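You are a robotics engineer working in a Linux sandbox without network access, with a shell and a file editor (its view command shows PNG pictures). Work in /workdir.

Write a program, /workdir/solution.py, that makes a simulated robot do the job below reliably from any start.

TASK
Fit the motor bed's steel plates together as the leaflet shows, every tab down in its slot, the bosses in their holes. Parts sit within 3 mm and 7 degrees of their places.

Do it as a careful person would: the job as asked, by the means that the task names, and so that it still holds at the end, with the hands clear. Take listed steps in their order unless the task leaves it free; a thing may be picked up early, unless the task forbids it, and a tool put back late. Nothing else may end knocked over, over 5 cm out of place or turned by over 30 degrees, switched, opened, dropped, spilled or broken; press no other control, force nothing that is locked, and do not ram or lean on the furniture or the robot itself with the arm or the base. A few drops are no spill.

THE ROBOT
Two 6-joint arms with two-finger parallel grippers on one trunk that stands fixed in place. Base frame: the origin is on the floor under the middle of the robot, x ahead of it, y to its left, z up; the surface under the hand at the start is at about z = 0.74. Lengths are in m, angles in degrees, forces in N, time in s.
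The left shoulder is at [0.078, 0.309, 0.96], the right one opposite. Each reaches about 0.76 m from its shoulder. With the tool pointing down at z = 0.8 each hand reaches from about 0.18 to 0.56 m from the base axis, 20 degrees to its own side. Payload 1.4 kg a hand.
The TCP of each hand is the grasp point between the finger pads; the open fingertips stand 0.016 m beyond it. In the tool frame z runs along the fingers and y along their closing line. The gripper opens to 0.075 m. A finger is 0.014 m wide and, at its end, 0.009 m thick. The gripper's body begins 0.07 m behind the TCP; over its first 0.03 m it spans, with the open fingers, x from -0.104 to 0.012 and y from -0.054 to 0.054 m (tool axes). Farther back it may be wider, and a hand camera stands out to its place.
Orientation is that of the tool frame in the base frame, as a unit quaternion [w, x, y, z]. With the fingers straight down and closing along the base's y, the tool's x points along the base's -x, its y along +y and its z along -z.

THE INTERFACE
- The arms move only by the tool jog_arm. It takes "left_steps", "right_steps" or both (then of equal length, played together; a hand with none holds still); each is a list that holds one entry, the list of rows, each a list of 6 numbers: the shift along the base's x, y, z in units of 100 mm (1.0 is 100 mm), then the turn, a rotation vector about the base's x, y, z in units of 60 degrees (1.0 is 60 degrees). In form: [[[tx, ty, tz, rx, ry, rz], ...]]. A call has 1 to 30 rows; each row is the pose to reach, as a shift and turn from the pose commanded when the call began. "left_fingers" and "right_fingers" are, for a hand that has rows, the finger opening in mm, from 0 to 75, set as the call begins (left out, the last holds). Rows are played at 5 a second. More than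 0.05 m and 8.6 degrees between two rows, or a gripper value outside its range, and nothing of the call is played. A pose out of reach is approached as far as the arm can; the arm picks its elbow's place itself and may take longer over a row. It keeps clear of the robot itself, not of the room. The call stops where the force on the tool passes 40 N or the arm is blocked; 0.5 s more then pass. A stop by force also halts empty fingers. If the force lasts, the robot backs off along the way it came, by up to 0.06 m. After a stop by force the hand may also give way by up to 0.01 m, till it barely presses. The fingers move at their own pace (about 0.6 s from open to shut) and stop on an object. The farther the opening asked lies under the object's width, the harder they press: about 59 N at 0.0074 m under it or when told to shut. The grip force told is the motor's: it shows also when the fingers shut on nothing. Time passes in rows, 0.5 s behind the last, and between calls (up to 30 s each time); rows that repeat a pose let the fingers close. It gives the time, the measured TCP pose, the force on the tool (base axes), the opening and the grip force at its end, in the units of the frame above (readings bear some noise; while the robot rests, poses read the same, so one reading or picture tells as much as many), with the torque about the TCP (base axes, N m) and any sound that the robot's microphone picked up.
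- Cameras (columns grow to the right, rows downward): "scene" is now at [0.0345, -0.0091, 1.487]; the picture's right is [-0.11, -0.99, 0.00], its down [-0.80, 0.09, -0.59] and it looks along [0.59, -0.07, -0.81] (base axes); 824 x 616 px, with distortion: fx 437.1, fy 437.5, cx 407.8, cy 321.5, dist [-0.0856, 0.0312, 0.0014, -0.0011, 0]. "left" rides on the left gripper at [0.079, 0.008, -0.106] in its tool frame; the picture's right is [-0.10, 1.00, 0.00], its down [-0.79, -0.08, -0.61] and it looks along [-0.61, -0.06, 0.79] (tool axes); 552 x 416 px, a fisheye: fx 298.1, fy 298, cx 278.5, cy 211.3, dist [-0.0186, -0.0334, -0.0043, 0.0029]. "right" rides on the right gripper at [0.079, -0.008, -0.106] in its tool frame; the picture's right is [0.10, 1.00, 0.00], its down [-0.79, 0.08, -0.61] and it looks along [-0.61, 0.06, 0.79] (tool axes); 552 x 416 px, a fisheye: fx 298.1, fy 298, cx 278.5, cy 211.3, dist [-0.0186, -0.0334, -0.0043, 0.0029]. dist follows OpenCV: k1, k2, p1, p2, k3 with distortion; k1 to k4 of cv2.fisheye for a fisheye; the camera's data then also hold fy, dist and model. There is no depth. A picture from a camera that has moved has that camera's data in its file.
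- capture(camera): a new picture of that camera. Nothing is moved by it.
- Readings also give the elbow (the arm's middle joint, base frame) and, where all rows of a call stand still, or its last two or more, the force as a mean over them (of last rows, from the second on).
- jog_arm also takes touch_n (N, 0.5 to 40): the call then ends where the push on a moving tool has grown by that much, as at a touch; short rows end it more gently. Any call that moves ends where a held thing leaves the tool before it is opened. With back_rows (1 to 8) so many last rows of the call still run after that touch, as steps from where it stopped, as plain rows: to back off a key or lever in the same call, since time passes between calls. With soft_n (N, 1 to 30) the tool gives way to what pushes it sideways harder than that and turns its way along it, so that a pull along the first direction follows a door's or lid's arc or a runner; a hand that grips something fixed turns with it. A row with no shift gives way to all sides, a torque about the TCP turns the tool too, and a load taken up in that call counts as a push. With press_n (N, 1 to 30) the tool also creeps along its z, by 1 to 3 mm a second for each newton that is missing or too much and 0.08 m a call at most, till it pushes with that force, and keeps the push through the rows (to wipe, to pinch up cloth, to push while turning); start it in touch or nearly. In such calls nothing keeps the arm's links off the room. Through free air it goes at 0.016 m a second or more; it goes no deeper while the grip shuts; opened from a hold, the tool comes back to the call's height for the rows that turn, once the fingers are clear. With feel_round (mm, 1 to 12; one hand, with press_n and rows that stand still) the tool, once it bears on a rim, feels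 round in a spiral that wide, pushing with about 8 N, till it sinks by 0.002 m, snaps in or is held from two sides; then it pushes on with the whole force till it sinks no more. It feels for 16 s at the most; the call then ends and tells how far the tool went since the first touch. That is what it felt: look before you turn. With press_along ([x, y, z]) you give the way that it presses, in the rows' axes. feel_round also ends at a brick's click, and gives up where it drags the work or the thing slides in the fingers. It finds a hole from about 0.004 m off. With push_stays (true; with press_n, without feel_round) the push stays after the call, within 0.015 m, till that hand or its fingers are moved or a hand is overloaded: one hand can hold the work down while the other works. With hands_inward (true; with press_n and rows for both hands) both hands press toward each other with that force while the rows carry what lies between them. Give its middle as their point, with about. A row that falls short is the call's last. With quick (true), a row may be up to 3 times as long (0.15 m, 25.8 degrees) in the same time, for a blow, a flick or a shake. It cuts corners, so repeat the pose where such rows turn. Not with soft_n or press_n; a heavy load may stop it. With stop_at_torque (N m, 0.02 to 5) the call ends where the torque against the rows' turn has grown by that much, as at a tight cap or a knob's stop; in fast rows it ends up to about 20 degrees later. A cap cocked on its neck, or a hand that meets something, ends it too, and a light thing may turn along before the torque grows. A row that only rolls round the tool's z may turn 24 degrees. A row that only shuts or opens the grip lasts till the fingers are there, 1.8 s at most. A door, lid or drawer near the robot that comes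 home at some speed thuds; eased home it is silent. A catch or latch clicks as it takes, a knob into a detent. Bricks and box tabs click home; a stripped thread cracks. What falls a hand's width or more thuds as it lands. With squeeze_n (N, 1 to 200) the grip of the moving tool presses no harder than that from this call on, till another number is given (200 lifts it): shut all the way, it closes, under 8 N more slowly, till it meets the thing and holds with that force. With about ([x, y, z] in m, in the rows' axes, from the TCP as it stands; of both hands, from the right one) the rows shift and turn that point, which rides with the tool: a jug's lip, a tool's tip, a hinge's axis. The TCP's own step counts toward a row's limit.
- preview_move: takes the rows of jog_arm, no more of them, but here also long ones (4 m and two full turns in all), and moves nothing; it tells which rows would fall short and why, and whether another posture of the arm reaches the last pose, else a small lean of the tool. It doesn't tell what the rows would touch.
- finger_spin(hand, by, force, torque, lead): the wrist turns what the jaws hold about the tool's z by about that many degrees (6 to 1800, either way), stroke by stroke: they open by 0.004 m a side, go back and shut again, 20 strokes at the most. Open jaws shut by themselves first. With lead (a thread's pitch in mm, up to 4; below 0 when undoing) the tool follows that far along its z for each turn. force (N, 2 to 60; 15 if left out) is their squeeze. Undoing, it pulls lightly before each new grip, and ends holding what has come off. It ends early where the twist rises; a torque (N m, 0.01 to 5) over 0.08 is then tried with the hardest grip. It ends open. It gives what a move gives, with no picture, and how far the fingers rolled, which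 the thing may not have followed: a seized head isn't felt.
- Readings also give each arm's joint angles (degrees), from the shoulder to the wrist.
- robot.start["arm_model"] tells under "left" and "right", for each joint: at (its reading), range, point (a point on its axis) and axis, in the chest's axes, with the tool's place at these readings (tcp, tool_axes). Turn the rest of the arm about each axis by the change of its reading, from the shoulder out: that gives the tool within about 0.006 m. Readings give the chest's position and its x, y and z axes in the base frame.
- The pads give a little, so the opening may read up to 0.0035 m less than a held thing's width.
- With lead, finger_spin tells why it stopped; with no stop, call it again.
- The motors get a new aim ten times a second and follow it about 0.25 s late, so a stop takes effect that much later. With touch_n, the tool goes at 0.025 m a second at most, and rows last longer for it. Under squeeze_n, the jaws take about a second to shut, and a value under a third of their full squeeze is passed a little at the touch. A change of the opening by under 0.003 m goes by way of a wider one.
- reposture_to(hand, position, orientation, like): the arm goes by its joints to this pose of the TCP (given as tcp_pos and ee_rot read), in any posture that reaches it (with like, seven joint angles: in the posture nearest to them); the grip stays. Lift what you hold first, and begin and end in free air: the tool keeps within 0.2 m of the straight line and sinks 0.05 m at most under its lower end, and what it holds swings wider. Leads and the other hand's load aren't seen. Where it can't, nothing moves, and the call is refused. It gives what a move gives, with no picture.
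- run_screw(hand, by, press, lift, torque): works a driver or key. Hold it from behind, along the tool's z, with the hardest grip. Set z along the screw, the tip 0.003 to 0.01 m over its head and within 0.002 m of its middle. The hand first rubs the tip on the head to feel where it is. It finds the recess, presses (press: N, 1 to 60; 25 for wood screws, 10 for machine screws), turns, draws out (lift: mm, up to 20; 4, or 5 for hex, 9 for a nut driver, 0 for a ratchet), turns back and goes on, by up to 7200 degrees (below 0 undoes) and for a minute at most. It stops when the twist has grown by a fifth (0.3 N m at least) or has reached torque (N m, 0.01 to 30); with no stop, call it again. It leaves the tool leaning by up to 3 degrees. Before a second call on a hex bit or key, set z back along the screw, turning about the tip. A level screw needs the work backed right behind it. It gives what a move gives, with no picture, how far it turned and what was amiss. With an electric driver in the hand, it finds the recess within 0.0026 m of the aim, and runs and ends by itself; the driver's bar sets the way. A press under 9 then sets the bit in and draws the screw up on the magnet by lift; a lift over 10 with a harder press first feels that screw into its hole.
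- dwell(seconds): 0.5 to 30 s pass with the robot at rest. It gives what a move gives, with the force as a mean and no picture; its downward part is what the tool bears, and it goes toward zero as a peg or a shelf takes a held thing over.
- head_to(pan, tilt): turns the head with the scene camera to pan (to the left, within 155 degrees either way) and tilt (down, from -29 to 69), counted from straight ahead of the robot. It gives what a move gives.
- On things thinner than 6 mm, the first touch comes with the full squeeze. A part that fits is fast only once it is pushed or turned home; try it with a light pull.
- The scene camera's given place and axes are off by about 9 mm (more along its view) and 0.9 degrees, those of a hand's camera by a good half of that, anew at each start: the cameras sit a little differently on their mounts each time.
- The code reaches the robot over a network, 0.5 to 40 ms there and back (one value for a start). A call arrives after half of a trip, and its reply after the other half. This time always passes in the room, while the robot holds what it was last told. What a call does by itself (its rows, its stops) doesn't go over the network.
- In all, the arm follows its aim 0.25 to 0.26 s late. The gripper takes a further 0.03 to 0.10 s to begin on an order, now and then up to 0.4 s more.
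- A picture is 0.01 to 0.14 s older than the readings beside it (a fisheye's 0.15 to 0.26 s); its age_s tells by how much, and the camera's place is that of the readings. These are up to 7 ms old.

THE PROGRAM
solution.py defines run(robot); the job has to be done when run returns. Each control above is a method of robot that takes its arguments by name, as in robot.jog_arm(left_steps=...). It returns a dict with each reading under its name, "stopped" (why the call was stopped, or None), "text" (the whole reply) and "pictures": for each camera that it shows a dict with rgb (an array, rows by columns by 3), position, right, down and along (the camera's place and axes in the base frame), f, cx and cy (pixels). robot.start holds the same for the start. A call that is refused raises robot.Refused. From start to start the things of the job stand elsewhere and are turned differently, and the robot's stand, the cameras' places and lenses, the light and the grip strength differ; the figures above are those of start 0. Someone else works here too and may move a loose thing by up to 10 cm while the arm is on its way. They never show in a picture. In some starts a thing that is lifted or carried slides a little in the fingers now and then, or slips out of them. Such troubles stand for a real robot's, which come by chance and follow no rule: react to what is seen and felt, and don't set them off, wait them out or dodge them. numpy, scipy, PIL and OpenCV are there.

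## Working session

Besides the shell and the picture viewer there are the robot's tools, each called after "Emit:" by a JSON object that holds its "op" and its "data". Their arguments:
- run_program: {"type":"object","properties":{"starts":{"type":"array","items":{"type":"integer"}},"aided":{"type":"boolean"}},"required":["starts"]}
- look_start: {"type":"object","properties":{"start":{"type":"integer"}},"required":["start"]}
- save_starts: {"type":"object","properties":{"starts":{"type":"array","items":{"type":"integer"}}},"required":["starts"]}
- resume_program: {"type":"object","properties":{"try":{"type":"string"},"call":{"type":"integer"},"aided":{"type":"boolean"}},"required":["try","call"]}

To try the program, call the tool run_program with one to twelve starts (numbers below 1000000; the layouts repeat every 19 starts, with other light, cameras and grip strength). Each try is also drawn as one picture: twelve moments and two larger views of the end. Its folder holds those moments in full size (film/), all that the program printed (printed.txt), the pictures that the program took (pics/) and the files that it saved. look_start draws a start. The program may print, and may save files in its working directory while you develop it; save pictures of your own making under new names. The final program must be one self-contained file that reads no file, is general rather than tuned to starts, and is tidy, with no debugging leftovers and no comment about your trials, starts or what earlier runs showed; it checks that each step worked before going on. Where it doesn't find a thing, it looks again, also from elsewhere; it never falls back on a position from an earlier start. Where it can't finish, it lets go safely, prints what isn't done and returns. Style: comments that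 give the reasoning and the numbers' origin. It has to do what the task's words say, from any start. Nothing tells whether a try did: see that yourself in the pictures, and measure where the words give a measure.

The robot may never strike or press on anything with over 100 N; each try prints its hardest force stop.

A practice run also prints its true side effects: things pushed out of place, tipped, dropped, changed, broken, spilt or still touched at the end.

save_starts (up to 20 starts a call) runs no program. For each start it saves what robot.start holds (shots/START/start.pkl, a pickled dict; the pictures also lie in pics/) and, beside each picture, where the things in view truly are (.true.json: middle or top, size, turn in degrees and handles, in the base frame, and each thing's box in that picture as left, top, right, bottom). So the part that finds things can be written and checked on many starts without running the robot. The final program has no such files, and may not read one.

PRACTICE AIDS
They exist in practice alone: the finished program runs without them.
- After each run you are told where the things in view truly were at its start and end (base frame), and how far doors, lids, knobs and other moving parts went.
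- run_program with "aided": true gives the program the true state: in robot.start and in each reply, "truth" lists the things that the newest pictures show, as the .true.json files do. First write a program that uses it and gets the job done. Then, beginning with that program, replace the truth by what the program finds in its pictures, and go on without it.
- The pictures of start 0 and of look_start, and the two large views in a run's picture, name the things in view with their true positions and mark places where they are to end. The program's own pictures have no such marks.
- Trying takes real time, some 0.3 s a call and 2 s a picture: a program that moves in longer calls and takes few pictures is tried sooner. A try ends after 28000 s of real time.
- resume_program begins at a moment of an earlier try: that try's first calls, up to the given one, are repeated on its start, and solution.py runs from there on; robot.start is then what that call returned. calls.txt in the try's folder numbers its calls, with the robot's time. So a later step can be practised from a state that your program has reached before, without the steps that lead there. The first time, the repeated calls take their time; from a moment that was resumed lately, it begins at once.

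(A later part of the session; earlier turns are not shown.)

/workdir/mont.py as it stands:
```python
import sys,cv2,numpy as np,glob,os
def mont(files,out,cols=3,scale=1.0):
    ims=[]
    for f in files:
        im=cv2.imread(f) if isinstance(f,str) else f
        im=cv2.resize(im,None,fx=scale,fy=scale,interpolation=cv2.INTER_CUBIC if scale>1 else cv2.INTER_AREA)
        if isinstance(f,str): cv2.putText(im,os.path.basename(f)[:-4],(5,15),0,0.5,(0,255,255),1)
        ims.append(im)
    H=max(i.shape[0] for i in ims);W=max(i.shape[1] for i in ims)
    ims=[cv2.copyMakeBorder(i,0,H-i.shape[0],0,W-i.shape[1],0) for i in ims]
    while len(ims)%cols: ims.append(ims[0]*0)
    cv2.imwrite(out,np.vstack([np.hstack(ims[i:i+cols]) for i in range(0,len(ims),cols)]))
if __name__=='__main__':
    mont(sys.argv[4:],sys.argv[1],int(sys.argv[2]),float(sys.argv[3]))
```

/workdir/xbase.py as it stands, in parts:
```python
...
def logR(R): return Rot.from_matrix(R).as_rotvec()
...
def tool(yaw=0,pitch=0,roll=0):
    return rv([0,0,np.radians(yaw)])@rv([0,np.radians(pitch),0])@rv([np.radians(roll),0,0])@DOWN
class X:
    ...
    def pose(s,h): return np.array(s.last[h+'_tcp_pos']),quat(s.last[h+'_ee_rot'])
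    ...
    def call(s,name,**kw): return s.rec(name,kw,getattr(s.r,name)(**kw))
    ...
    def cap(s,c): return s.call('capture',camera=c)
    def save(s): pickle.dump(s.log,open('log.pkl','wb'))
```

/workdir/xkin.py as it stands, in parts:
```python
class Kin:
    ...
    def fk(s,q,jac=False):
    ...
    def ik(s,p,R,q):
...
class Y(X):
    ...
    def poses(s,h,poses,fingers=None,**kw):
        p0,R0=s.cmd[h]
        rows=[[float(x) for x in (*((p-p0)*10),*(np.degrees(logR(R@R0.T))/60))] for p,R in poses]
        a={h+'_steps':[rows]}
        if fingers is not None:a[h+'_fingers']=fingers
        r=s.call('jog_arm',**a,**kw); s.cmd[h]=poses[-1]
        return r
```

```bash
cd /workdir; cut -c1-150 runs/005_start0/printed.txt | head -32; P=runs/005_start0/pics; python3 mont.py v/a.png 3 1 $(ls $P/*.png | tail -n +4 | head -9)
```

```text
left cmd [0.35 0.3  0.95] err [-2.   2.  -0.4] [ 0.46 -0.23  0.53] F [0.2, -0.3, 0.4] w 0.0749 t 3.5 None
right cmd [ 0.445 -0.342  0.88 ] err [-1.3  2.2  2. ] [-0.02 -0.23 -0.14] F [-3.9, 0.4, -0.8] w 0.0301 t 5.6 None
right cmd [ 0.445 -0.342  0.808] err [2.8 2.2 6.3] [ 0.06 -0.58 -0.14] F [0.2, 0.1, 1.0] w 0.0301 t 7.4 None
right cmd [ 0.445 -0.342  0.808] err [ 1.6 -0.5  4.7] [-0.63 -0.52  0.67] F [0.8, -0.5, 1.4] w 0.0043 t 9.4 None
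right cmd [ 0.445 -0.342  0.9  ] err [ -1.6  -0.1 -18.3] [-0.2   1.52  0.67] F [-0.2, -0.3, -6.2] w 0.0043 t 11.4 None
right cmd [ 0.42 -0.05  0.93] err [  1.3  -8.2 -11.4] [-2.28  0.11  0.02] F [-3.5, -2.3, -5.1] w 0.0043 t 14.2 None
left cmd [0.42 0.05 0.93] err [-3.3  3.9 -0.8] [0.69 0.02 0.26] F [-1.8, 1.3, 0.4] w 0.0749 t 16.7 None
left cmd [0.47 0.03 0.93] err [-5.8  3.   1.3] [ 0.89 -0.47 -0.03] F [-3.6, -0.6, -0.8] w 0.0749 t 18.1 None
left cmd [0.37 0.03 0.93] err [ 0.2  2.2 -2.4] [ 0.35  0.58 -0.12] F [3.8, 0.1, 0.8] w 0.0749 t 19.6 None
left cmd [0.35 0.3  0.95] err [-1.5 -0.9 -6.3] [-0.44  0.72 -0.13] F [-1.5, 0.3, -2.1] w 0.0749 t 21.8 None
right cmd [ 0.42 -0.3   0.93] err [  2.7   0.5 -14.7] [-0.23  0.92 -0.11] F [-0.8, 0.3, -4.4] w 0.0043 t 24.0 None
right cmd [ 0.42 -0.56  0.9 ] err [-0.7 -0.5 -5.8] [-0.11  0.34  0.  ] F [-6.2, 3.4, -4.6] w 0.0043 t 26.1 None
right cmd [ 0.42  -0.56   0.795] err [ 0.9 -1.5 25.2] [-9.71 -0.32  0.4 ] F [-0.8, 1.7, -5.2] w 0.0043 t 27.2 None
right cmd [ 0.42  -0.56   0.795] err [-2.   1.1 33.6] [-8.9   0.29  0.3 ] F [-2.8, 2.5, 0.2] w 0.0597 t 29.2 None
right cmd [ 0.42 -0.56  0.86] err [-2.  -0.4 28.5] [-7.8   0.8   0.11] F [4.5, -1.8, 0.1] w 0.0746 t 30.9 None
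[('long rib', [0.428, -0.567, 0.742], 0.0, 90), ('round boss', [0.386, -0.111, 0.758], 179.0, 90)]
right cmd [ 0.42 -0.3   0.93] err [-1.3 -0.6 28.7] [-8.15  0.8   0.11] F [-2.4, 0.2, -1.2] w 0.0746 t 33.1 None
right cmd [ 0.407 -0.278  0.88 ] err [-1.1 -0.7 33.4] [-8.3   2.3   0.07] F [1.7, -0.7, 0.8] w 0.0299 t 34.4 None
right cmd [ 0.407 -0.278  0.808] err [ 1.1 -0.5 40.5] [-8.21  0.91  0.07] F [0.3, -1.1, 1.2] w 0.0299 t 36.2 None
right cmd [ 0.407 -0.278  0.808] err [ 1.  -0.7 40.1] [-8.2   1.02 -0.04] F [0.2, 0.2, 0.8] w 0.0 t 38.2 None
right cmd [ 0.407 -0.278  0.9  ] err [-2.8 -1.  27.8] [-8.3   2.3   0.07] F [-1.2, -0.4, -1.1] w 0.0 t 40.2 None
right cmd [ 0.42 -0.05  0.93] err [-0.8 -4.1 35.5] [-8.64 -0.54 -0.21] F [-1.9, -0.4, -0.5] w 0.0 t 42.5 None
left cmd [0.42 0.05 0.93] err [-1.7  4.2  0.4] [ 0.72 -0.16  0.24] F [-0.6, 1.1, -0.8] w 0.0749 t 45.1 None
left cmd [0.47 0.03 0.93] err [-2.7  2.9 -0.6] [ 0.75 -0.03  0.11] F [-3.5, 0.9, -0.1] w 0.0749 t 46.5 None
left cmd [0.37 0.03 0.93] err [-0.9  1.5 -3.4] [ 0.28  0.87 -0.09] F [2.5, -0.3, -0.4] w 0.0749 t 48.0 None
left cmd [0.35 0.3  0.95] err [-1.5 -4.7 -5.6] [-0.28  1.07 -0.02] F [-0.2, -0.6, -0.8] w 0.0749 t 50.2 None
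right cmd [ 0.42 -0.3   0.93] err [-0.8  3.3 30.8] [-8.02  0.57  0.11] F [0.3, 1.3, 0.6] w 0.0 t 52.4 None
right cmd [ 0.6  -0.48  0.9 ] err [-121.7  123.8   56.2] [-8.26 -0.8   0.  ] F [-3.7, 1.3, -1.5] w 0.0 t 53.5 None
right cmd [ 0.6   -0.48   0.795] err [-119.9  121.6   60.4] [-9.13 -1.12 -0.25] F [0.6, 0.0, 1.5] w 0.0 t 55.2 None
right cmd [ 0.6   -0.48   0.795] err [-121.6  121.9   55.7] [-8.9  -0.62 -0.37] F [1.7, 1.4, -0.1] w 0.0597 t 57.1 None
right cmd [ 0.6  -0.48  0.86] err [-123.2  120.    44.4] [-8.02  0.57  0.23] F [0.2, 0.1, -1.1] w 0.0748 t 58.9 None
[('long rib', [0.428, -0.567, 0.742], 0.0, 90), ('round boss', [0.386, -0.111, 0.758], 179.0, 90)]
```

View /workdir/v/a.png

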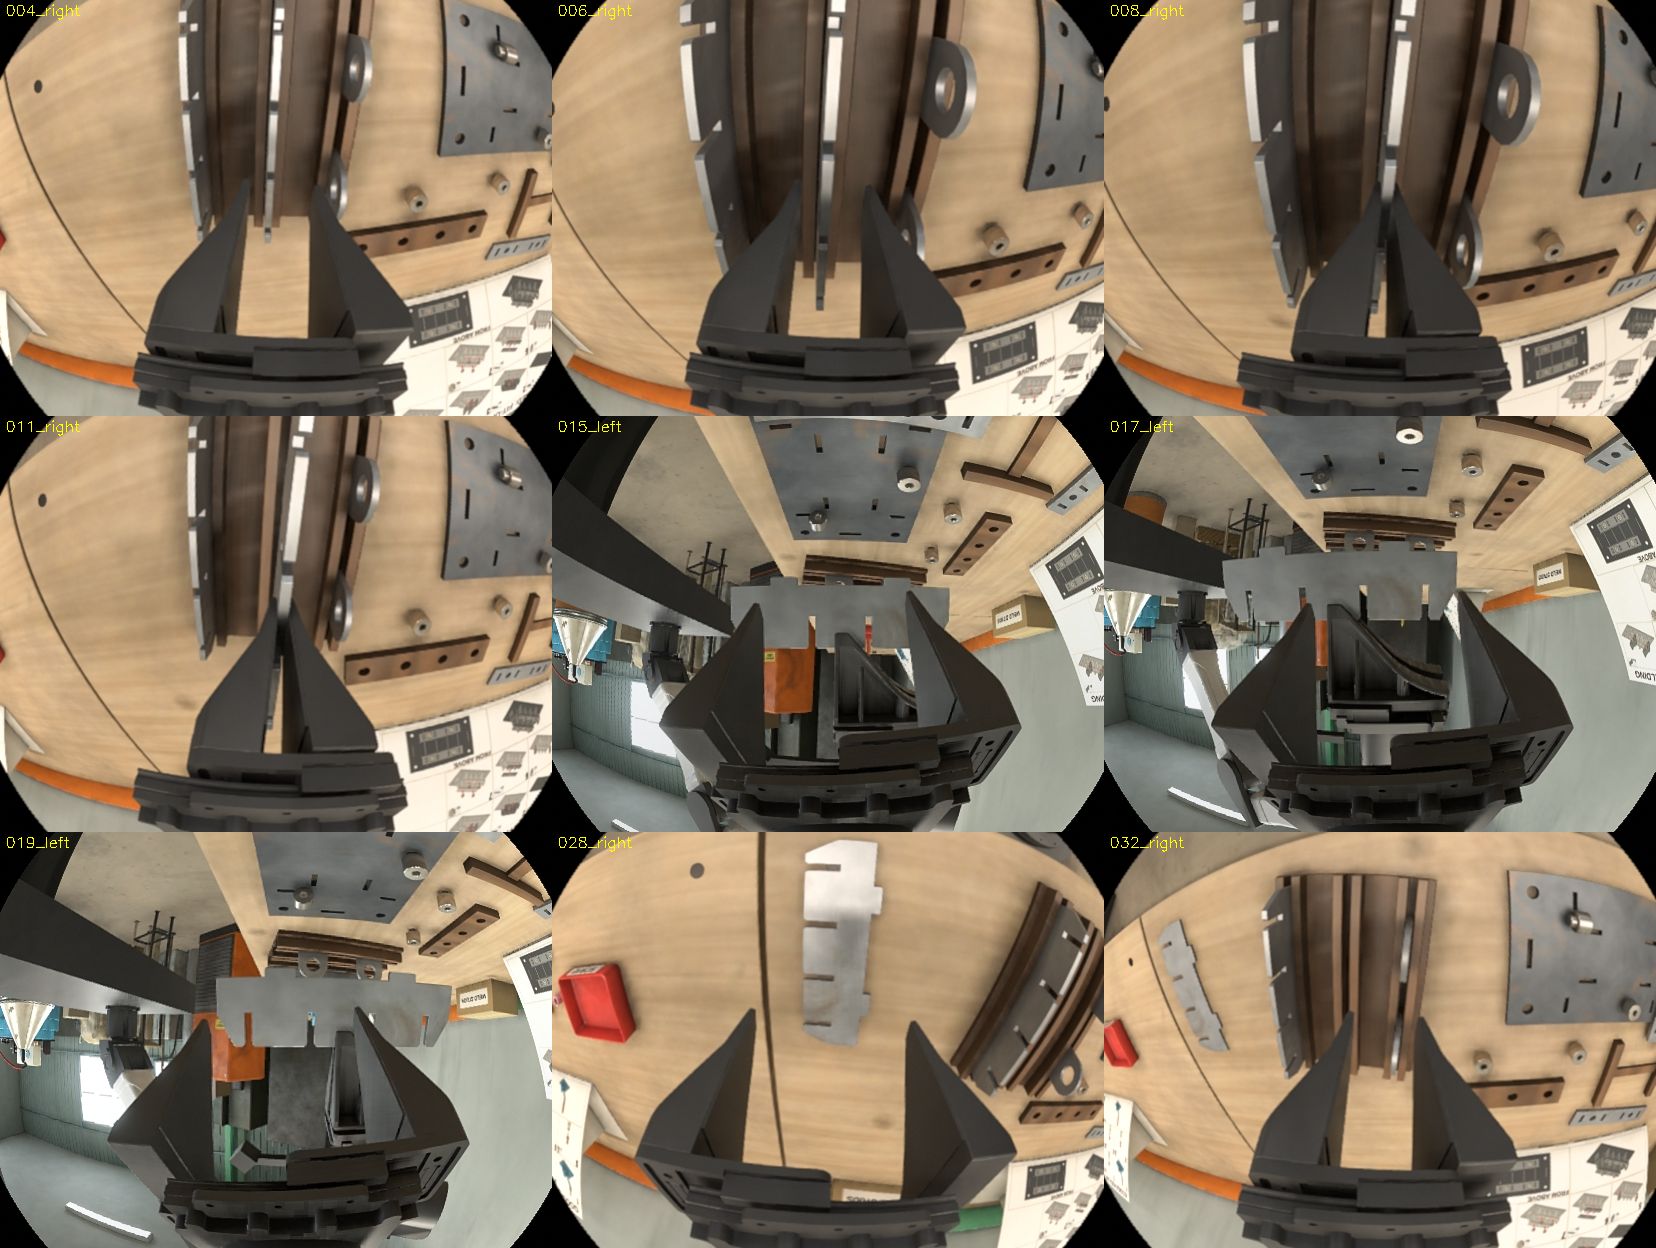

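```bash
cd /workdir
cat > xkin2.py <<'EOF'
class Z(Y):
    def __init__(s,robot):
        super().__init__(robot); s.qc={h:s.k[h].ik(*s.cmd[h],s.q(h)) for h in s.k}
    def solve(s,h,p,R):
        k=s.k[h]; p=np.array(p,float)
        W=p-R@np.array([0.044,0,0.166]); a=np.arctan2(W[1]-k.P[0][1],W[0]-0.06)*k.A[0][2]
        for q6 in (0,1.3,-1.3):
            q=k.ik(p,R,[a,0.7,1.3,0.8,1.57,q6]); t,X=k.fk(q)
            if np.linalg.norm(t-p)<1e-4 and np.linalg.norm(logR(X@R.T))<1e-3 and (q>k.lim[:,0]+0.03).all() and (q<k.lim[:,1]-0.03).all() and q[2]>0.3: return q
        print('NO IK',h,p,np.degrees(q).round())
    def go(s,h,p,R,fingers=None,hold=2,step=0.03,**kw):
        q=s.solve(h,p,R)
        if q is None: return None
        k=s.k[h]; q0=s.qc[h]
        Q=[q0+(q-q0)*t for t in np.linspace(0,1,21)]; F=[k.fk(a) for a in Q]
        L=max(np.linalg.norm(a[0]-b[0]) for a,b in zip(F,F[1:]))*20; A=max(np.linalg.norm(logR(a[1]@b[1].T)) for a,b in zip(F,F[1:]))*20
        n=int(max(1,np.ceil(L/step),np.ceil(np.degrees(A)/7.5)))
        P=[k.fk(q0+(q-q0)*i/n) for i in range(1,n+1)]; P+=[P[-1]]*hold
        for i in range(0,len(P),30):
            r=s.poses(h,P[i:i+30],fingers,**kw)
            if r['stopped'] or 'short' in r['text']:
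                print('STOP',h,p,r['stopped'],r['text'][-300:]); s.resync(h); return r
        s.qc[h]=q
        return r
    def resync(s,h):
        p,R=s.pose(h); q=Rot.from_matrix(R).as_quat()
        try: s.call('reposture_to',hand=h,position=[float(v) for v in p],orientation=[float(v) for v in (q[3],*q[:3])],like=s.last[h+'_joint angles'])
        except s.r.Refused as e: print('refused',e)
        s.cmd[h]=(p,R); s.qc[h]=s.k[h].ik(p,R,s.q(h))
EOF
cat > e3.py <<'EOF'
def run(robot):
    x=Z(robot)
    def pick(h,c,yaw,z,pitch):
        x.go(h,[c[0],c[1],0.88],tool(yaw,pitch),fingers=30); x.cap(h)
        x.go(h,[c[0],c[1],z],tool(yaw,pitch),step=0.02); x.cap(h)
        x.go(h,[c[0],c[1],z],tool(yaw,pitch),fingers=0,hold=5); x.cap(h)
        x.go(h,[c[0],c[1],0.90],tool(yaw,pitch),step=0.02); x.cap(h)
    def lay(h,p,roll):
        x.go(h,[p[0],p[1],0.9],tool(0))
        x.go(h,[p[0],p[1],0.795],tool(0,0,roll))
        x.go(h,[p[0],p[1],0.795],tool(0,0,roll),fingers=70,hold=4)
        r=x.go(h,[p[0],p[1],0.86],tool(0),fingers=75); r=x.cap(h)
        T=[t for t in r['truth'] if t['tilt']>30 and 'boss' not in t['name']]
        t=min(T,key=lambda t:np.hypot(t['centre'][0]-p[0],t['centre'][1]-p[1])); print(t); c=t['centre']
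        x.go(h,[c[0]+0.05,c[1],0.79],tool(0)); x.cap(h)
        sg=1 if h=='left' else -1
        x.go(h,[c[0],c[1]+sg*0.05,0.79],tool(90*sg)); x.cap(h)
        x.go(h,[c[0],c[1]+sg*0.05,0.79],tool(90*sg,20)); x.cap(h)
        x.go(h,[c[0],c[1]+sg*0.05,0.9],tool(0))
    try:
        x.go('left',[0.35,0.3,0.95],tool(-90,-20))
        for c,yaw,z,p in [([0.445,-0.342],-11,0.797,[0.42,-0.56]),([0.407,-0.278],-11,0.803,[0.37,-0.46])]:
            pick('right',c,yaw,z,0)
            x.go('right',[0.38,-0.05,0.93],tool(0,0,20))
            for pl,R in [([0.38,0.01,0.93],tool(-90,-45)),([0.43,0.01,0.93],tool(-90,-55))]:
                x.go('left',pl,R); x.cap('left')
            x.go('left',[0.35,0.3,0.95],tool(-90,-20))
            x.go('right',[0.42,-0.3,0.93],tool(0))
            lay('right',p,25)
            x.go('right',[0.42,-0.3,0.93],tool(0))
        x.go('right',[0.35,-0.3,0.95],tool(90,-20))
        x.go('left',[0.45,0.3,0.95],tool(0))
        for c,yaw,z,p in [([0.531,0.193],-3,0.80,[0.42,0.52]),([0.534,0.245],-3,0.797,[0.37,0.3])]:
            pick('left',c,yaw,z,-15)
            x.go('left',[0.38,0.05,0.93],tool(0,0,-20))
            for pl,R in [([0.38,-0.01,0.93],tool(90,-45)),([0.42,-0.01,0.93],tool(90,-55))]:
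                x.go('right',pl,R); x.cap('right')
            x.go('right',[0.35,-0.3,0.95],tool(90,-20))
            x.go('left',[0.42,0.3,0.93],tool(0))
            lay('left',p,-25)
            x.go('left',[0.42,0.3,0.93],tool(0))
        # the left gripper seen from the side and from behind
        for f in (75,0):
          for R in (tool(0),tool(-90),tool(60)):
            x.go('left',[0.35,0.12,0.88],R,fingers=f)
            x.go('right',[0.35,-0.06,0.95],tool(90,-65)); x.cap('right'); x.cap('scene'); x.cap('left')
            x.go('right',[0.35,-0.16,0.95],tool(90,-65))
        x.go('left',[0.35,0.4,0.95],tool(0))
        x.go('right',[0.386,-0.111,0.85],tool(0),fingers=75)
        for p,R in [([0.43,-0.111,0.785],tool(0)),([0.386,-0.06,0.785],tool(90)),([0.566,-0.082,0.79],tool(20,-40)),([0.60,-0.16,0.81],tool(20,-30)),([0.57,0.0,0.82],tool(30,-40)),([0.443,0.095,0.80],tool(90,-15))]:
            if x.go('right',p,R): x.cap('right')
    finally:
        x.save()
EOF
cat xbase.py xkin.py xkin2.py e3.py > solution.py
```

```text
(no output)
```

Emit:
{"op": "run_program", "data": {"starts": [0], "aided": true}}

```text
start 0: the program crashed; ended at 31 s after 19 calls; force stops 0; side effects: none; picture: runs/006_start0/film.png
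truly, at the start (base frame, m): square middle rib middle [0.537, 0.297, 0.779], turned -3.0 degrees; long rib middle [0.445, -0.342, 0.78], turned -11.0 degrees; sloped end rib middle [0.54, 0.349, 0.783], turned -3.0 degrees; lifting eye middle [0.407, -0.278, 0.78], turned -11.0 degrees; top rail middle [0.443, 0.068, 0.751], turned -2.0 degrees; square middle rib middle [0.534, 0.245, 0.779], turned -3.0 degrees; long rib middle [0.434, -0.396, 0.78], turned -11.0 degrees; sloped end rib middle [0.531, 0.193, 0.783], turned -3.0 degrees; lifting eye middle [0.505, -0.298, 0.78], turned -11.0 degrees; top rail middle [0.696, 0.051, 0.743], turned 83.0 degrees; round boss middle [0.386, -0.111, 0.758], turned 179.0 degrees; round boss middle [0.48, -0.016, 0.759], turned 86.0 degrees; round boss middle [0.546, -0.082, 0.751], turned 134.0 degrees; round boss middle [0.552, -0.205, 0.751], turned 1.0 degrees; long plate stand middle [0.445, -0.342, 0.753], turned -101.0 degrees; sole plate middle [0.425, -0.035, 0.744], turned -90.0 degrees
truly, at the end (base frame, m): square middle rib middle [0.537, 0.297, 0.779], turned -3.0 degrees; long rib middle [0.42, -0.558, 0.772], turned -3.0 degrees; sloped end rib middle [0.54, 0.349, 0.783], turned -3.0 degrees; lifting eye middle [0.407, -0.277, 0.78], turned -11.0 degrees; top rail middle [0.443, 0.068, 0.751], turned -2.0 degrees; square middle rib middle [0.534, 0.245, 0.779], turned -3.0 degrees; long rib middle [0.434, -0.395, 0.78], turned -12.0 degrees; sloped end rib middle [0.531, 0.193, 0.783], turned -3.0 degrees; lifting eye middle [0.505, -0.297, 0.78], turned -12.0 degrees; top rail middle [0.696, 0.051, 0.743], turned 83.0 degrees; round boss middle [0.386, -0.111, 0.758], turned 179.0 degrees; round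 boss middle [0.48, -0.016, 0.759], turned 86.0 degrees; round boss middle [0.546, -0.082, 0.751], turned 134.0 degrees; round boss middle [0.552, -0.205, 0.751], turned 1.0 degrees; long plate stand middle [0.445, -0.341, 0.753], turned -102.0 degrees; short plate stand middle [0.536, 0.271, 0.753], turned -93.0 degrees
NO IK right [ 0.42  -0.56   0.795] [-39.  86.   9. 102.  71. -42.]
NO IK right [ 0.42  -0.56   0.795] [-39.  86.   9. 102.  71. -42.]
Traceback (most recent call last):
  File "solution.py", line 128, in run
    lay('right',p,25)
    ~~~^^^^^^^^^^^^^^
  File "solution.py", line 113, in lay
    t=min(T,key=lambda t:np.hypot(t['centre'][0]-p[0],t['centre'][1]-p[1])); print(t); c=t['centre']
ValueError: min() iterable argument is empty
```

```bash
cd /workdir; sed -i 's/\[0.42,-0.56\]/[0.33,-0.55]/; s/\[0.37,-0.46\]/[0.43,-0.49]/; s/\[0.42,0.52\]/[0.33,0.5]/; s/\[0.37,0.3\]/[0.35,0.3]/; s/tool(0,0,roll)/tool(0,-15,roll)/g' e3.py
sed -i 's/        t=min(T,key/        if not T: return\n        t=min(T,key/' e3.py
cat xbase.py xkin.py xkin2.py e3.py > solution.py
```

```text
(no output)
```

Emit:
{"op": "run_program", "data": {"starts": [0], "aided": true}}

```text
start 0: the program ran to its end; ended at 237 s after 160 calls; force stops 0; side effects: none; picture: runs/007_start0/film.png
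truly, at the start (base frame, m): square middle rib middle [0.537, 0.297, 0.779], turned -3.0 degrees; long rib middle [0.445, -0.342, 0.78], turned -11.0 degrees; sloped end rib middle [0.54, 0.349, 0.783], turned -3.0 degrees; lifting eye middle [0.407, -0.278, 0.78], turned -11.0 degrees; top rail middle [0.443, 0.068, 0.751], turned -2.0 degrees; square middle rib middle [0.534, 0.245, 0.779], turned -3.0 degrees; long rib middle [0.434, -0.396, 0.78], turned -11.0 degrees; sloped end rib middle [0.531, 0.193, 0.783], turned -3.0 degrees; lifting eye middle [0.505, -0.298, 0.78], turned -11.0 degrees; top rail middle [0.696, 0.051, 0.743], turned 83.0 degrees; round boss middle [0.386, -0.111, 0.758], turned 179.0 degrees; round boss middle [0.48, -0.016, 0.759], turned 86.0 degrees; round boss middle [0.546, -0.082, 0.751], turned 134.0 degrees; round boss middle [0.552, -0.205, 0.751], turned 1.0 degrees; long plate stand middle [0.445, -0.342, 0.753], turned -101.0 degrees; sole plate middle [0.425, -0.035, 0.744], turned -90.0 degrees
truly, at the end (base frame, m): square middle rib middle [0.537, 0.299, 0.779], turned -3.0 degrees; long rib middle [0.337, -0.551, 0.742], turned 0.0 degrees; sloped end rib middle [0.54, 0.351, 0.783], turned -3.0 degrees; lifting eye middle [0.438, -0.49, 0.742], turned -14.0 degrees; top rail middle [0.443, 0.068, 0.751], turned -2.0 degrees; square middle rib middle [0.353, 0.295, 0.742], turned -4.0 degrees; sloped end rib middle [0.527, 0.195, 0.783], turned -3.0 degrees; top rail middle [0.696, 0.051, 0.743], turned 83.0 degrees; round boss middle [0.386, -0.111, 0.758], turned 179.0 degrees; round boss middle [0.486, -0.014, 0.759], turned 118.0 degrees; round boss middle [0.546, -0.082, 0.751], turned 134.0 degrees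; round boss middle [0.552, -0.205, 0.751], turned 1.0 degrees; rail rest middle [0.595, 0.055, 0.747], turned -90.0 degrees; sole plate middle [0.425, -0.035, 0.744], turned -90.0 degrees; boss block middle [0.615, -0.185, 0.746], turned -90.0 degrees; leaflet middle [0.851, -0.021, 0.873], turned -89.0 degrees
{'name': 'long rib', 'centre': [0.337, -0.551, 0.742], 'size': [0.2, 0.005, 0.063], 'yaw': 0.0, 'tilt': 90, 'foot_top_z': [0.74, 0.745]}
{'name': 'lifting eye', 'centre': [0.438, -0.49, 0.742], 'size': [0.048, 0.005, 0.063], 'yaw': -14.0, 'tilt': 90, 'foot_top_z': [0.74, 0.745]}
STOP left [0.531, 0.193, 0.9] stopped in row 8 (left hand): the held thing left the tool; the commanded pose is now the measured one eft joints allow a turn about the tool's z of: [130.0, -110.0]
chest position: [-0.0001, 0.0001, 0.9599]
chest axes: [[1.0, 0.0, 0.0], [0.0, 1.0, 0.0], [0.0, 0.0, 1.0]]
head pan, tilt: [-6.5, 53.7]
stopped in row 8 (left hand): the held thing left the tool; the commanded pose is now the measured one
{'name': 'lifting eye', 'centre': [0.438, -0.49, 0.742], 'size': [0.048, 0.005, 0.063], 'yaw': -14.0, 'tilt': 90, 'foot_top_z': [0.74, 0.745]}
NO IK left [ 0.488 -0.49   0.79 ] [60. 87.  6. 81. 96. 10.]
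NO IK left [ 0.438 -0.44   0.79 ] [  61.   85.   10.   82.   86. -186.]
NO IK left [ 0.438 -0.44   0.79 ] [  60.   81.   25.   56.   80. -198.]
NO IK left [ 0.438 -0.44   0.9  ] [61. 80.  6. 88. 96. 16.]
{'name': 'square middle rib', 'centre': [0.353, 0.295, 0.742], 'size': [0.124, 0.005, 0.062], 'yaw': -4.0, 'tilt': 90, 'foot_top_z': [0.74, 0.745]}
NO IK right [0.443 0.095 0.8  ] [ 46.  85.   6.  79.  80. -43.]
```

```bash
cd /workdir; P=runs/007_start0/pics; ls $P/*.png | xargs -n1 basename | tr '\n' ' '; python3 mont.py v/a.png 6 0.5 $(ls $P/*.png | tail -n +4 | grep -v scene| head -48)
```

```text
000_left.png 000_right.png 000_scene.png 004_right.png 006_right.png 008_right.png 011_right.png 015_left.png 017_left.png 026_right.png 028_right.png 031_right.png 033_right.png 038_right.png 041_right.png 043_right.png 045_right.png 049_left.png 051_left.png 061_right.png 063_right.png 066_right.png 068_right.png 077_left.png 079_left.png 081_left.png 085_left.png 089_right.png 091_right.png 100_left.png 101_left.png 102_left.png 103_left.png 106_left.png 109_left.png 111_left.png 113_left.png 117_right.png 119_right.png 127_left.png 129_left.png 132_left.png 134_left.png 140_right.png 141_scene.png 142_left.png 146_right.png 147_scene.png 148_left.png 152_right.png 153_scene.png 154_left.png 158_right.png 159_scene.png 160_left.png 164_right.png 165_scene.png 166_left.png 170_right.png 171_scene.png 172_left.png 177_right.png 180_right.png 182_right.png 184_right.png 186_right.png 
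```

View /workdir/v/a.png

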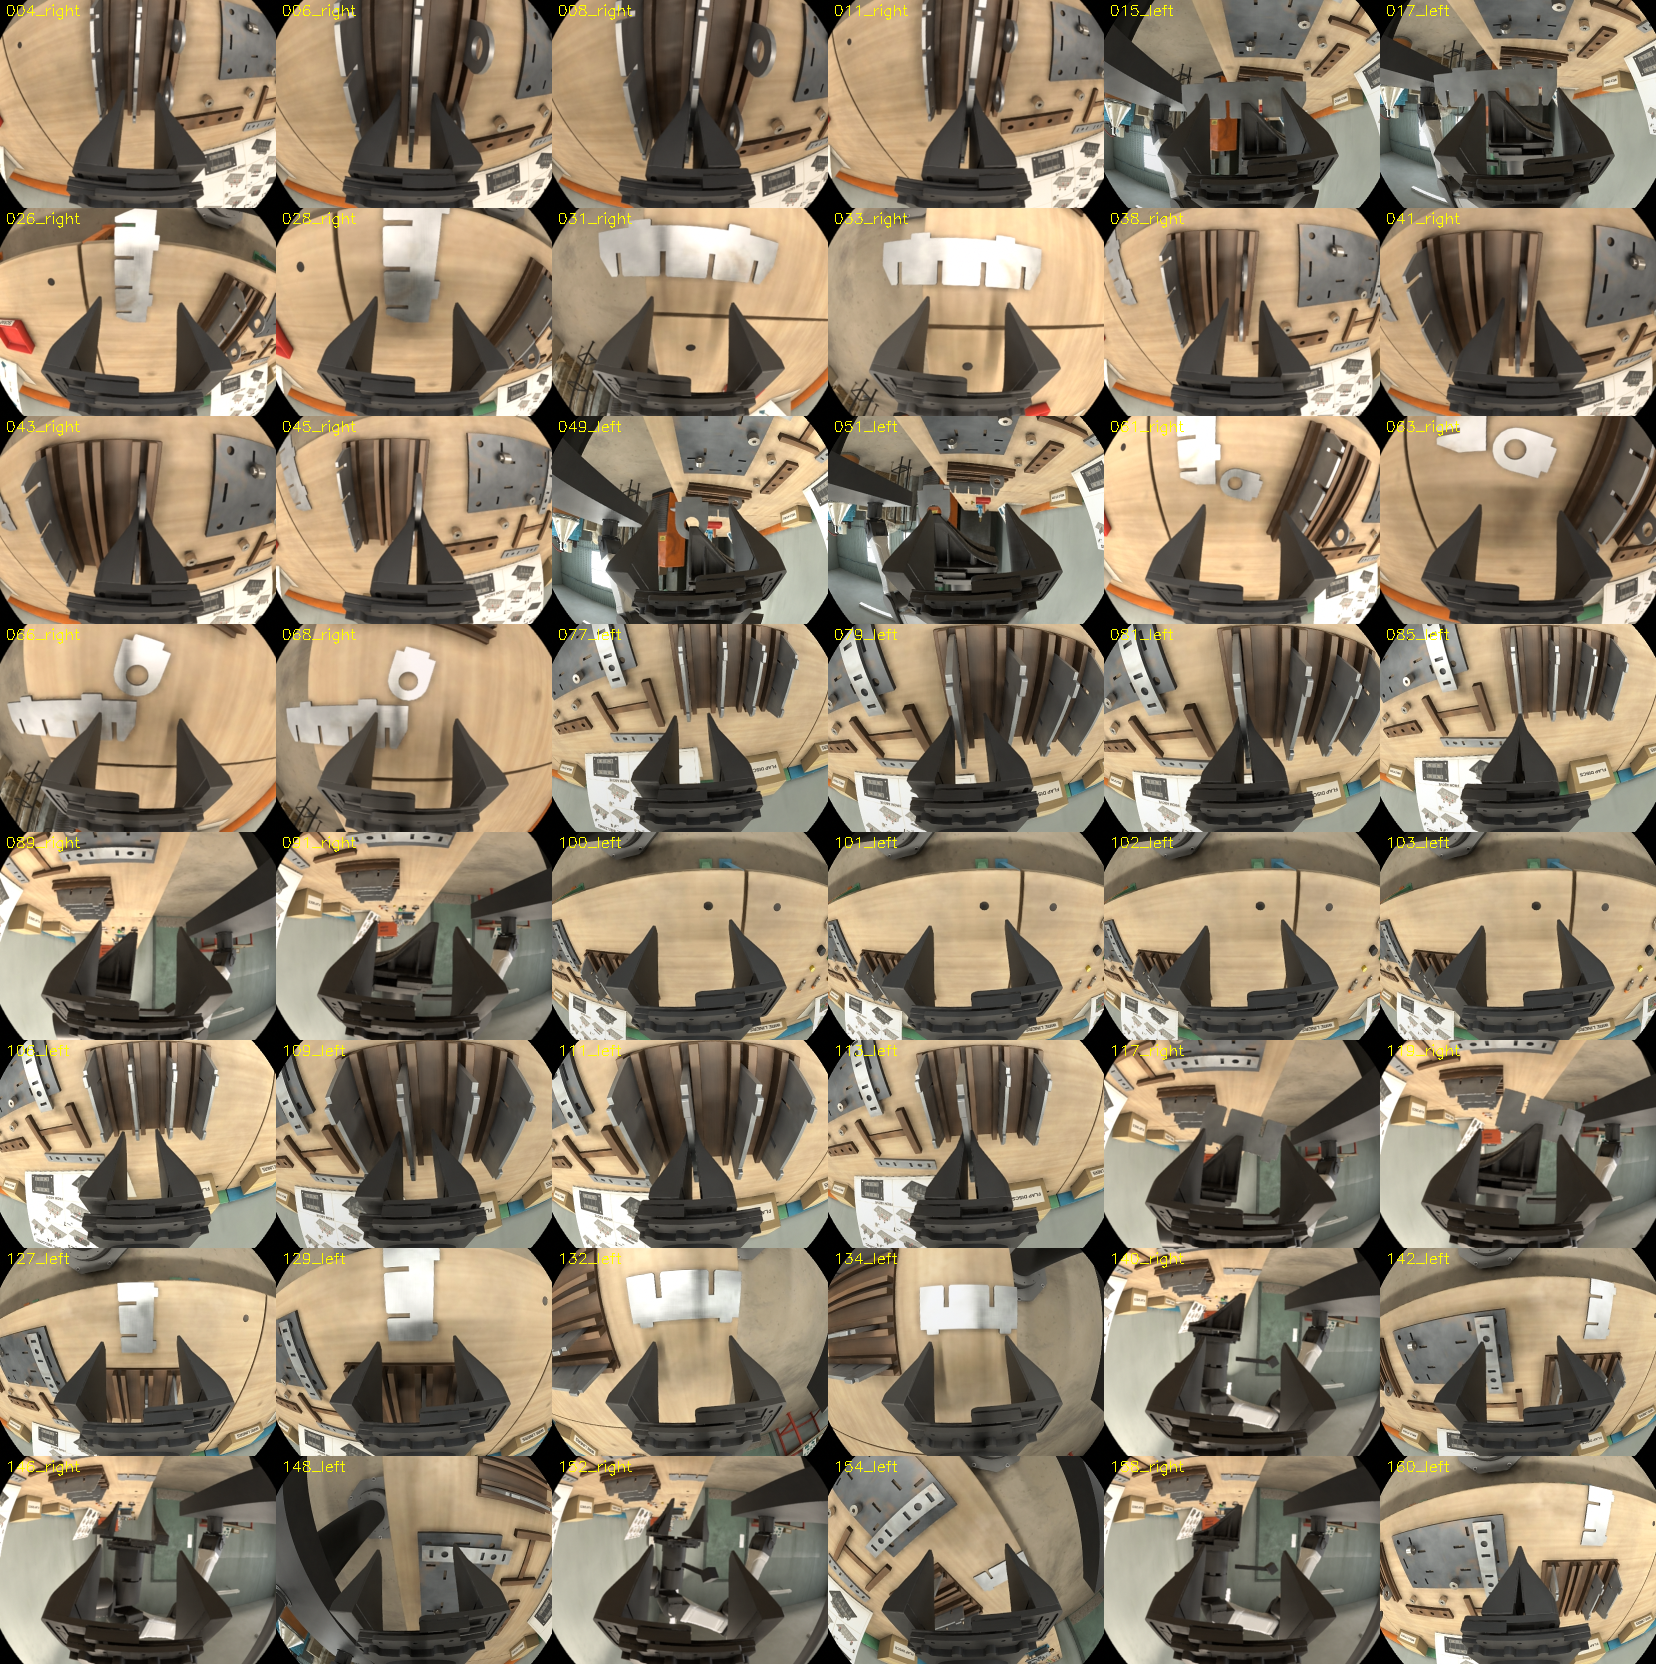

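```bash
cd /workdir; cat > rect.py <<'EOF'
import json,cv2,numpy as np
from scipy.optimize import least_squares
from scipy.spatial.transform import Rotation as Rot
def load(path):
    d=json.load(open(path+'.json')); d['bgr']=cv2.imread(path+'.png'); return d
def proj(d,P,dx=None):
    R=np.array([d['right'],d['down'],d['along']]);c=np.array(d['position'])
    if dx is not None: R=R@Rot.from_rotvec(dx[3:]).as_matrix().T; c=c+dx[:3]
    X=(P-c)@R.T
    r=np.hypot(X[...,0],X[...,1]);th=np.arctan2(r,X[...,2]);k=d['dist']
    s=th*(1+k[0]*th**2+k[1]*th**4+k[2]*th**6+k[3]*th**8)/r
    return np.stack([d['cx']+d['f']*s*X[...,0],d['cy']+d['fy']*s*X[...,1]],-1)
def rect(d,c,ux,uy,w,h,res=0.00015,dx=None):
    u,v=np.meshgrid(np.arange(-w/2,w/2,res),np.arange(h/2,-h/2,-res))
    P=np.array(c)+u[...,None]*np.array(ux)+v[...,None]*np.array(uy)
    m=proj(d,P,dx).astype(np.float32)
    return cv2.remap(d['bgr'],m[...,0],m[...,1],cv2.INTER_CUBIC)
EOF
python3 -c "
from rect import *
from mont import mont
P='runs/007_start0/pics/'
a=rect(load(P+'033_right'),[0.337,-0.551,0.745],[1,0,0],[0,-1,0],0.24,0.09)
b=rect(load(P+'134_left'),[0.353,0.295,0.745],[1,0,0],[0,1,0],0.15,0.1)
c=rect(load(P+'068_right'),[0.438,-0.49,0.745],[1,0,0],[0,1,0],0.09,0.1)
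cv2.imwrite('v/a.png',np.vstack([a[:,:1600],np.hstack([b,c])[:,:1600]]))
mont([P+n+'_right.png' for n in ['177','180','182','184','186','170']],'v/b.png',3,1)
"
```

```text
(no output)
```

View /workdir/v/a.png

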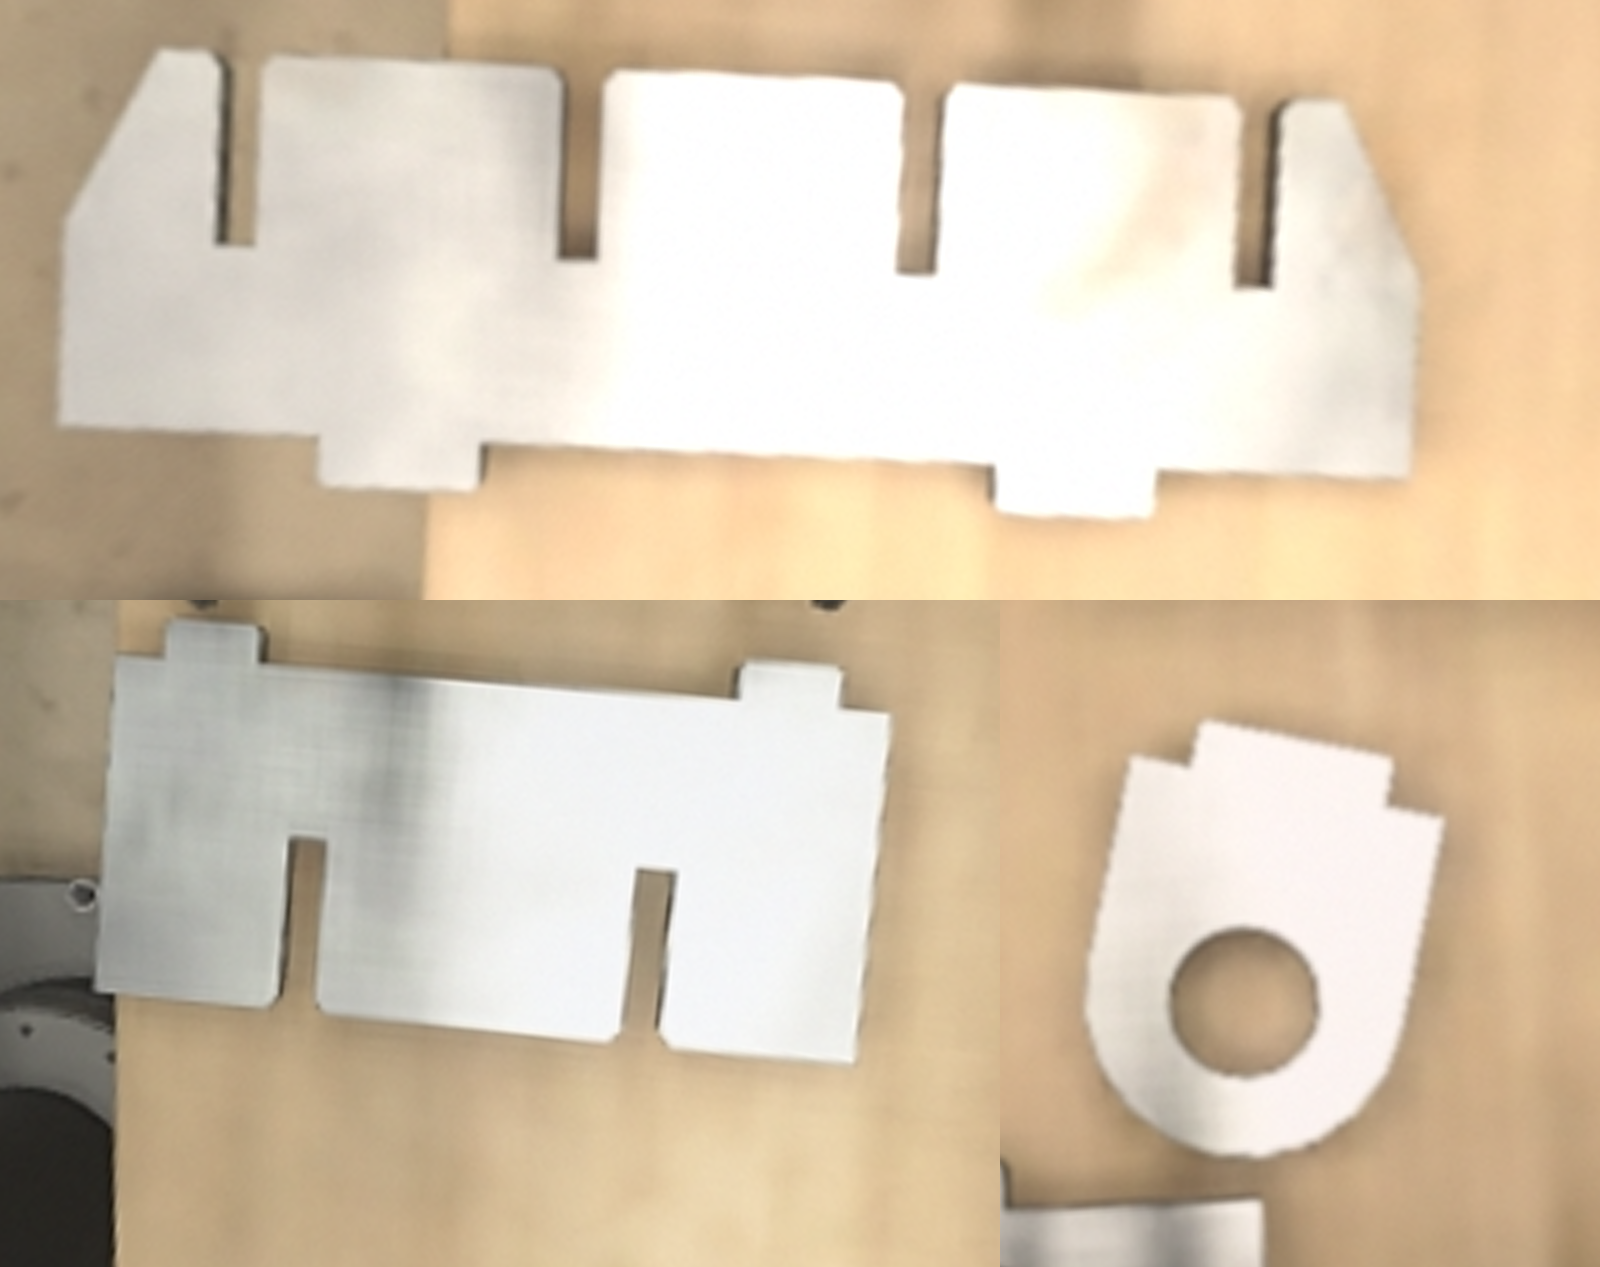

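View /workdir/v/b.png

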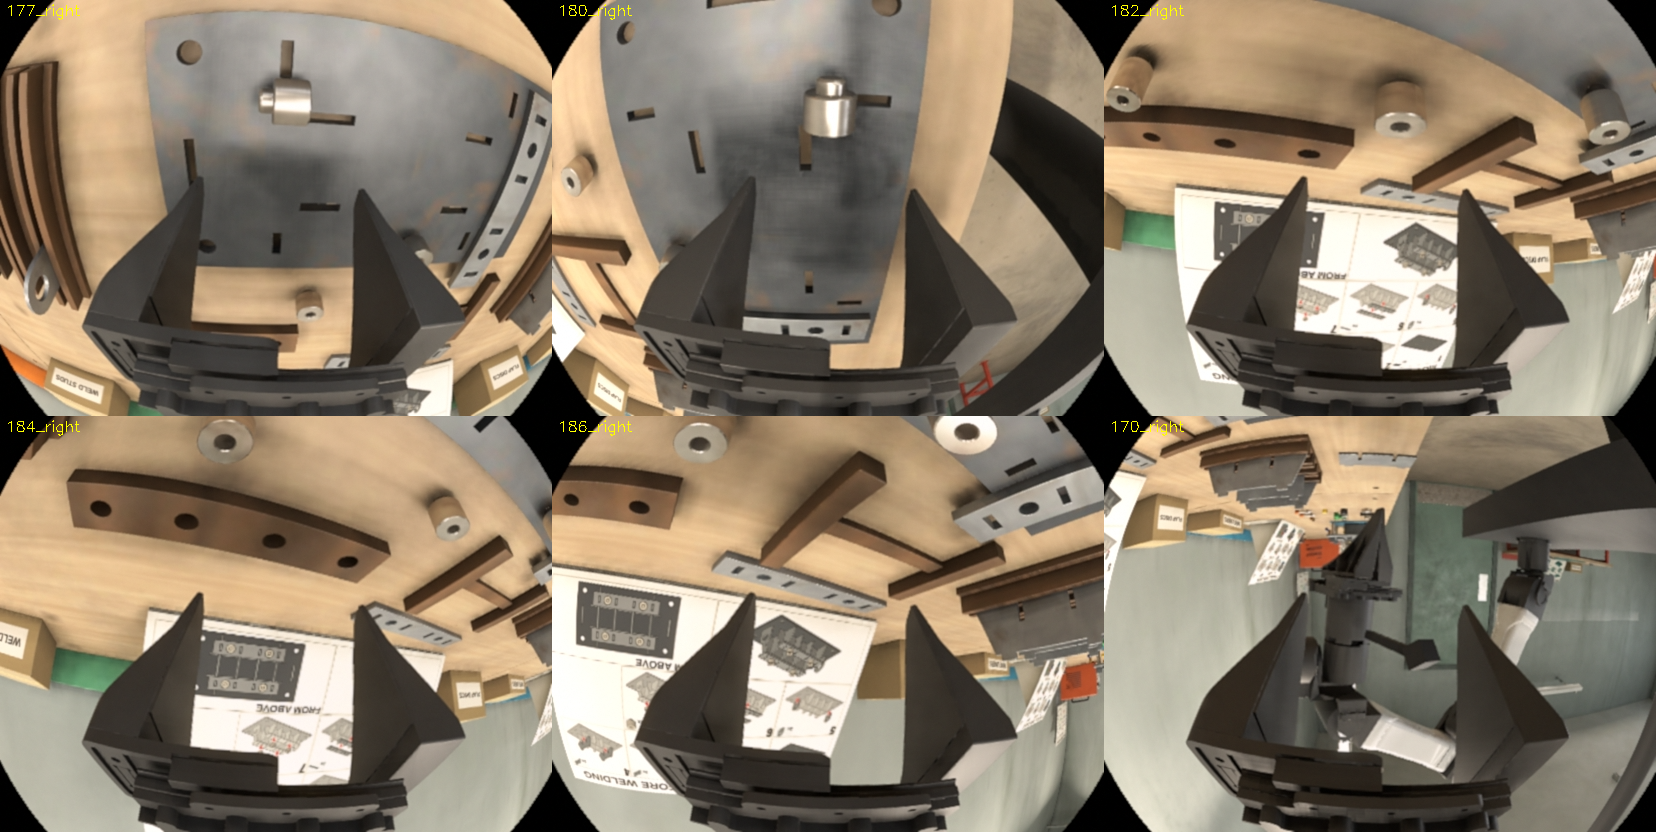

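```bash
cd /workdir; python3 -c "
from rect import *
P='runs/003_start0/pics/'
d=load(P+'004_right')
# corners of the sole picked by hand, only to take out the pose error before measuring
W=np.array([[0.343,-0.18,0.748],[0.343,0.11,0.748],[0.507,-0.18,0.748]])
a=rect(d,[0.425,-0.035,0.748],[0,-1,0],[1,0,0],0.32,0.2,0.0002)
P='runs/007_start0/pics/'
b=rect(load(P+'160_left'),[0.443,0.068,0.755],[1,0,0],[0,1,0],0.32,0.06,0.0002)
c=rect(load(P+'184_right'),[0.615,-0.185,0.752],[0,-1,0],[1,0,0],0.32,0.06,0.0002)
cv2.imwrite('v/a.png',np.vstack([a,b,c]))
import pickle
L=pickle.load(open('runs/007_start0/log.pkl','rb'))
S={}
for n,k,r in L:
    for t in r.get('truth',[]): S[t['name']]=t
for t in S.values(): print(t['name'],t['centre'],t['size'],t['yaw'],t['foot_top_z'])
"
```

```text
square middle rib [0.353, 0.295, 0.742] [0.124, 0.005, 0.062] -4.0 [0.74, 0.745]
long rib [0.434, -0.396, 0.78] [0.2, 0.005, 0.063] -11.0 [0.748, 0.811]
sloped end rib [0.527, 0.195, 0.783] [0.156, 0.005, 0.07] -3.0 [0.748, 0.818]
lifting eye [0.505, -0.298, 0.78] [0.048, 0.005, 0.063] -11.0 [0.748, 0.811]
top rail [0.696, 0.051, 0.743] [0.186, 0.034, 0.007] 83.0 [0.74, 0.747]
round boss [0.546, -0.082, 0.751] [0.022, 0.021, 0.023] 134.0 [0.74, 0.763]
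long plate stand [0.445, -0.342, 0.753] [0.15, 0.22, 0.026] -102.0 [0.74, 0.766]
short plate stand [0.536, 0.273, 0.753] [0.196, 0.17, 0.026] -93.0 [0.74, 0.766]
boss block [0.615, -0.185, 0.746] [0.2, 0.04, 0.012] -90.0 [0.74, 0.752]
sole plate [0.425, -0.035, 0.744] [0.29, 0.164, 0.008] -90.0 [0.74, 0.748]
rail rest [0.595, 0.055, 0.747] [0.142, 0.116, 0.014] -90.0 [0.74, 0.754]
```

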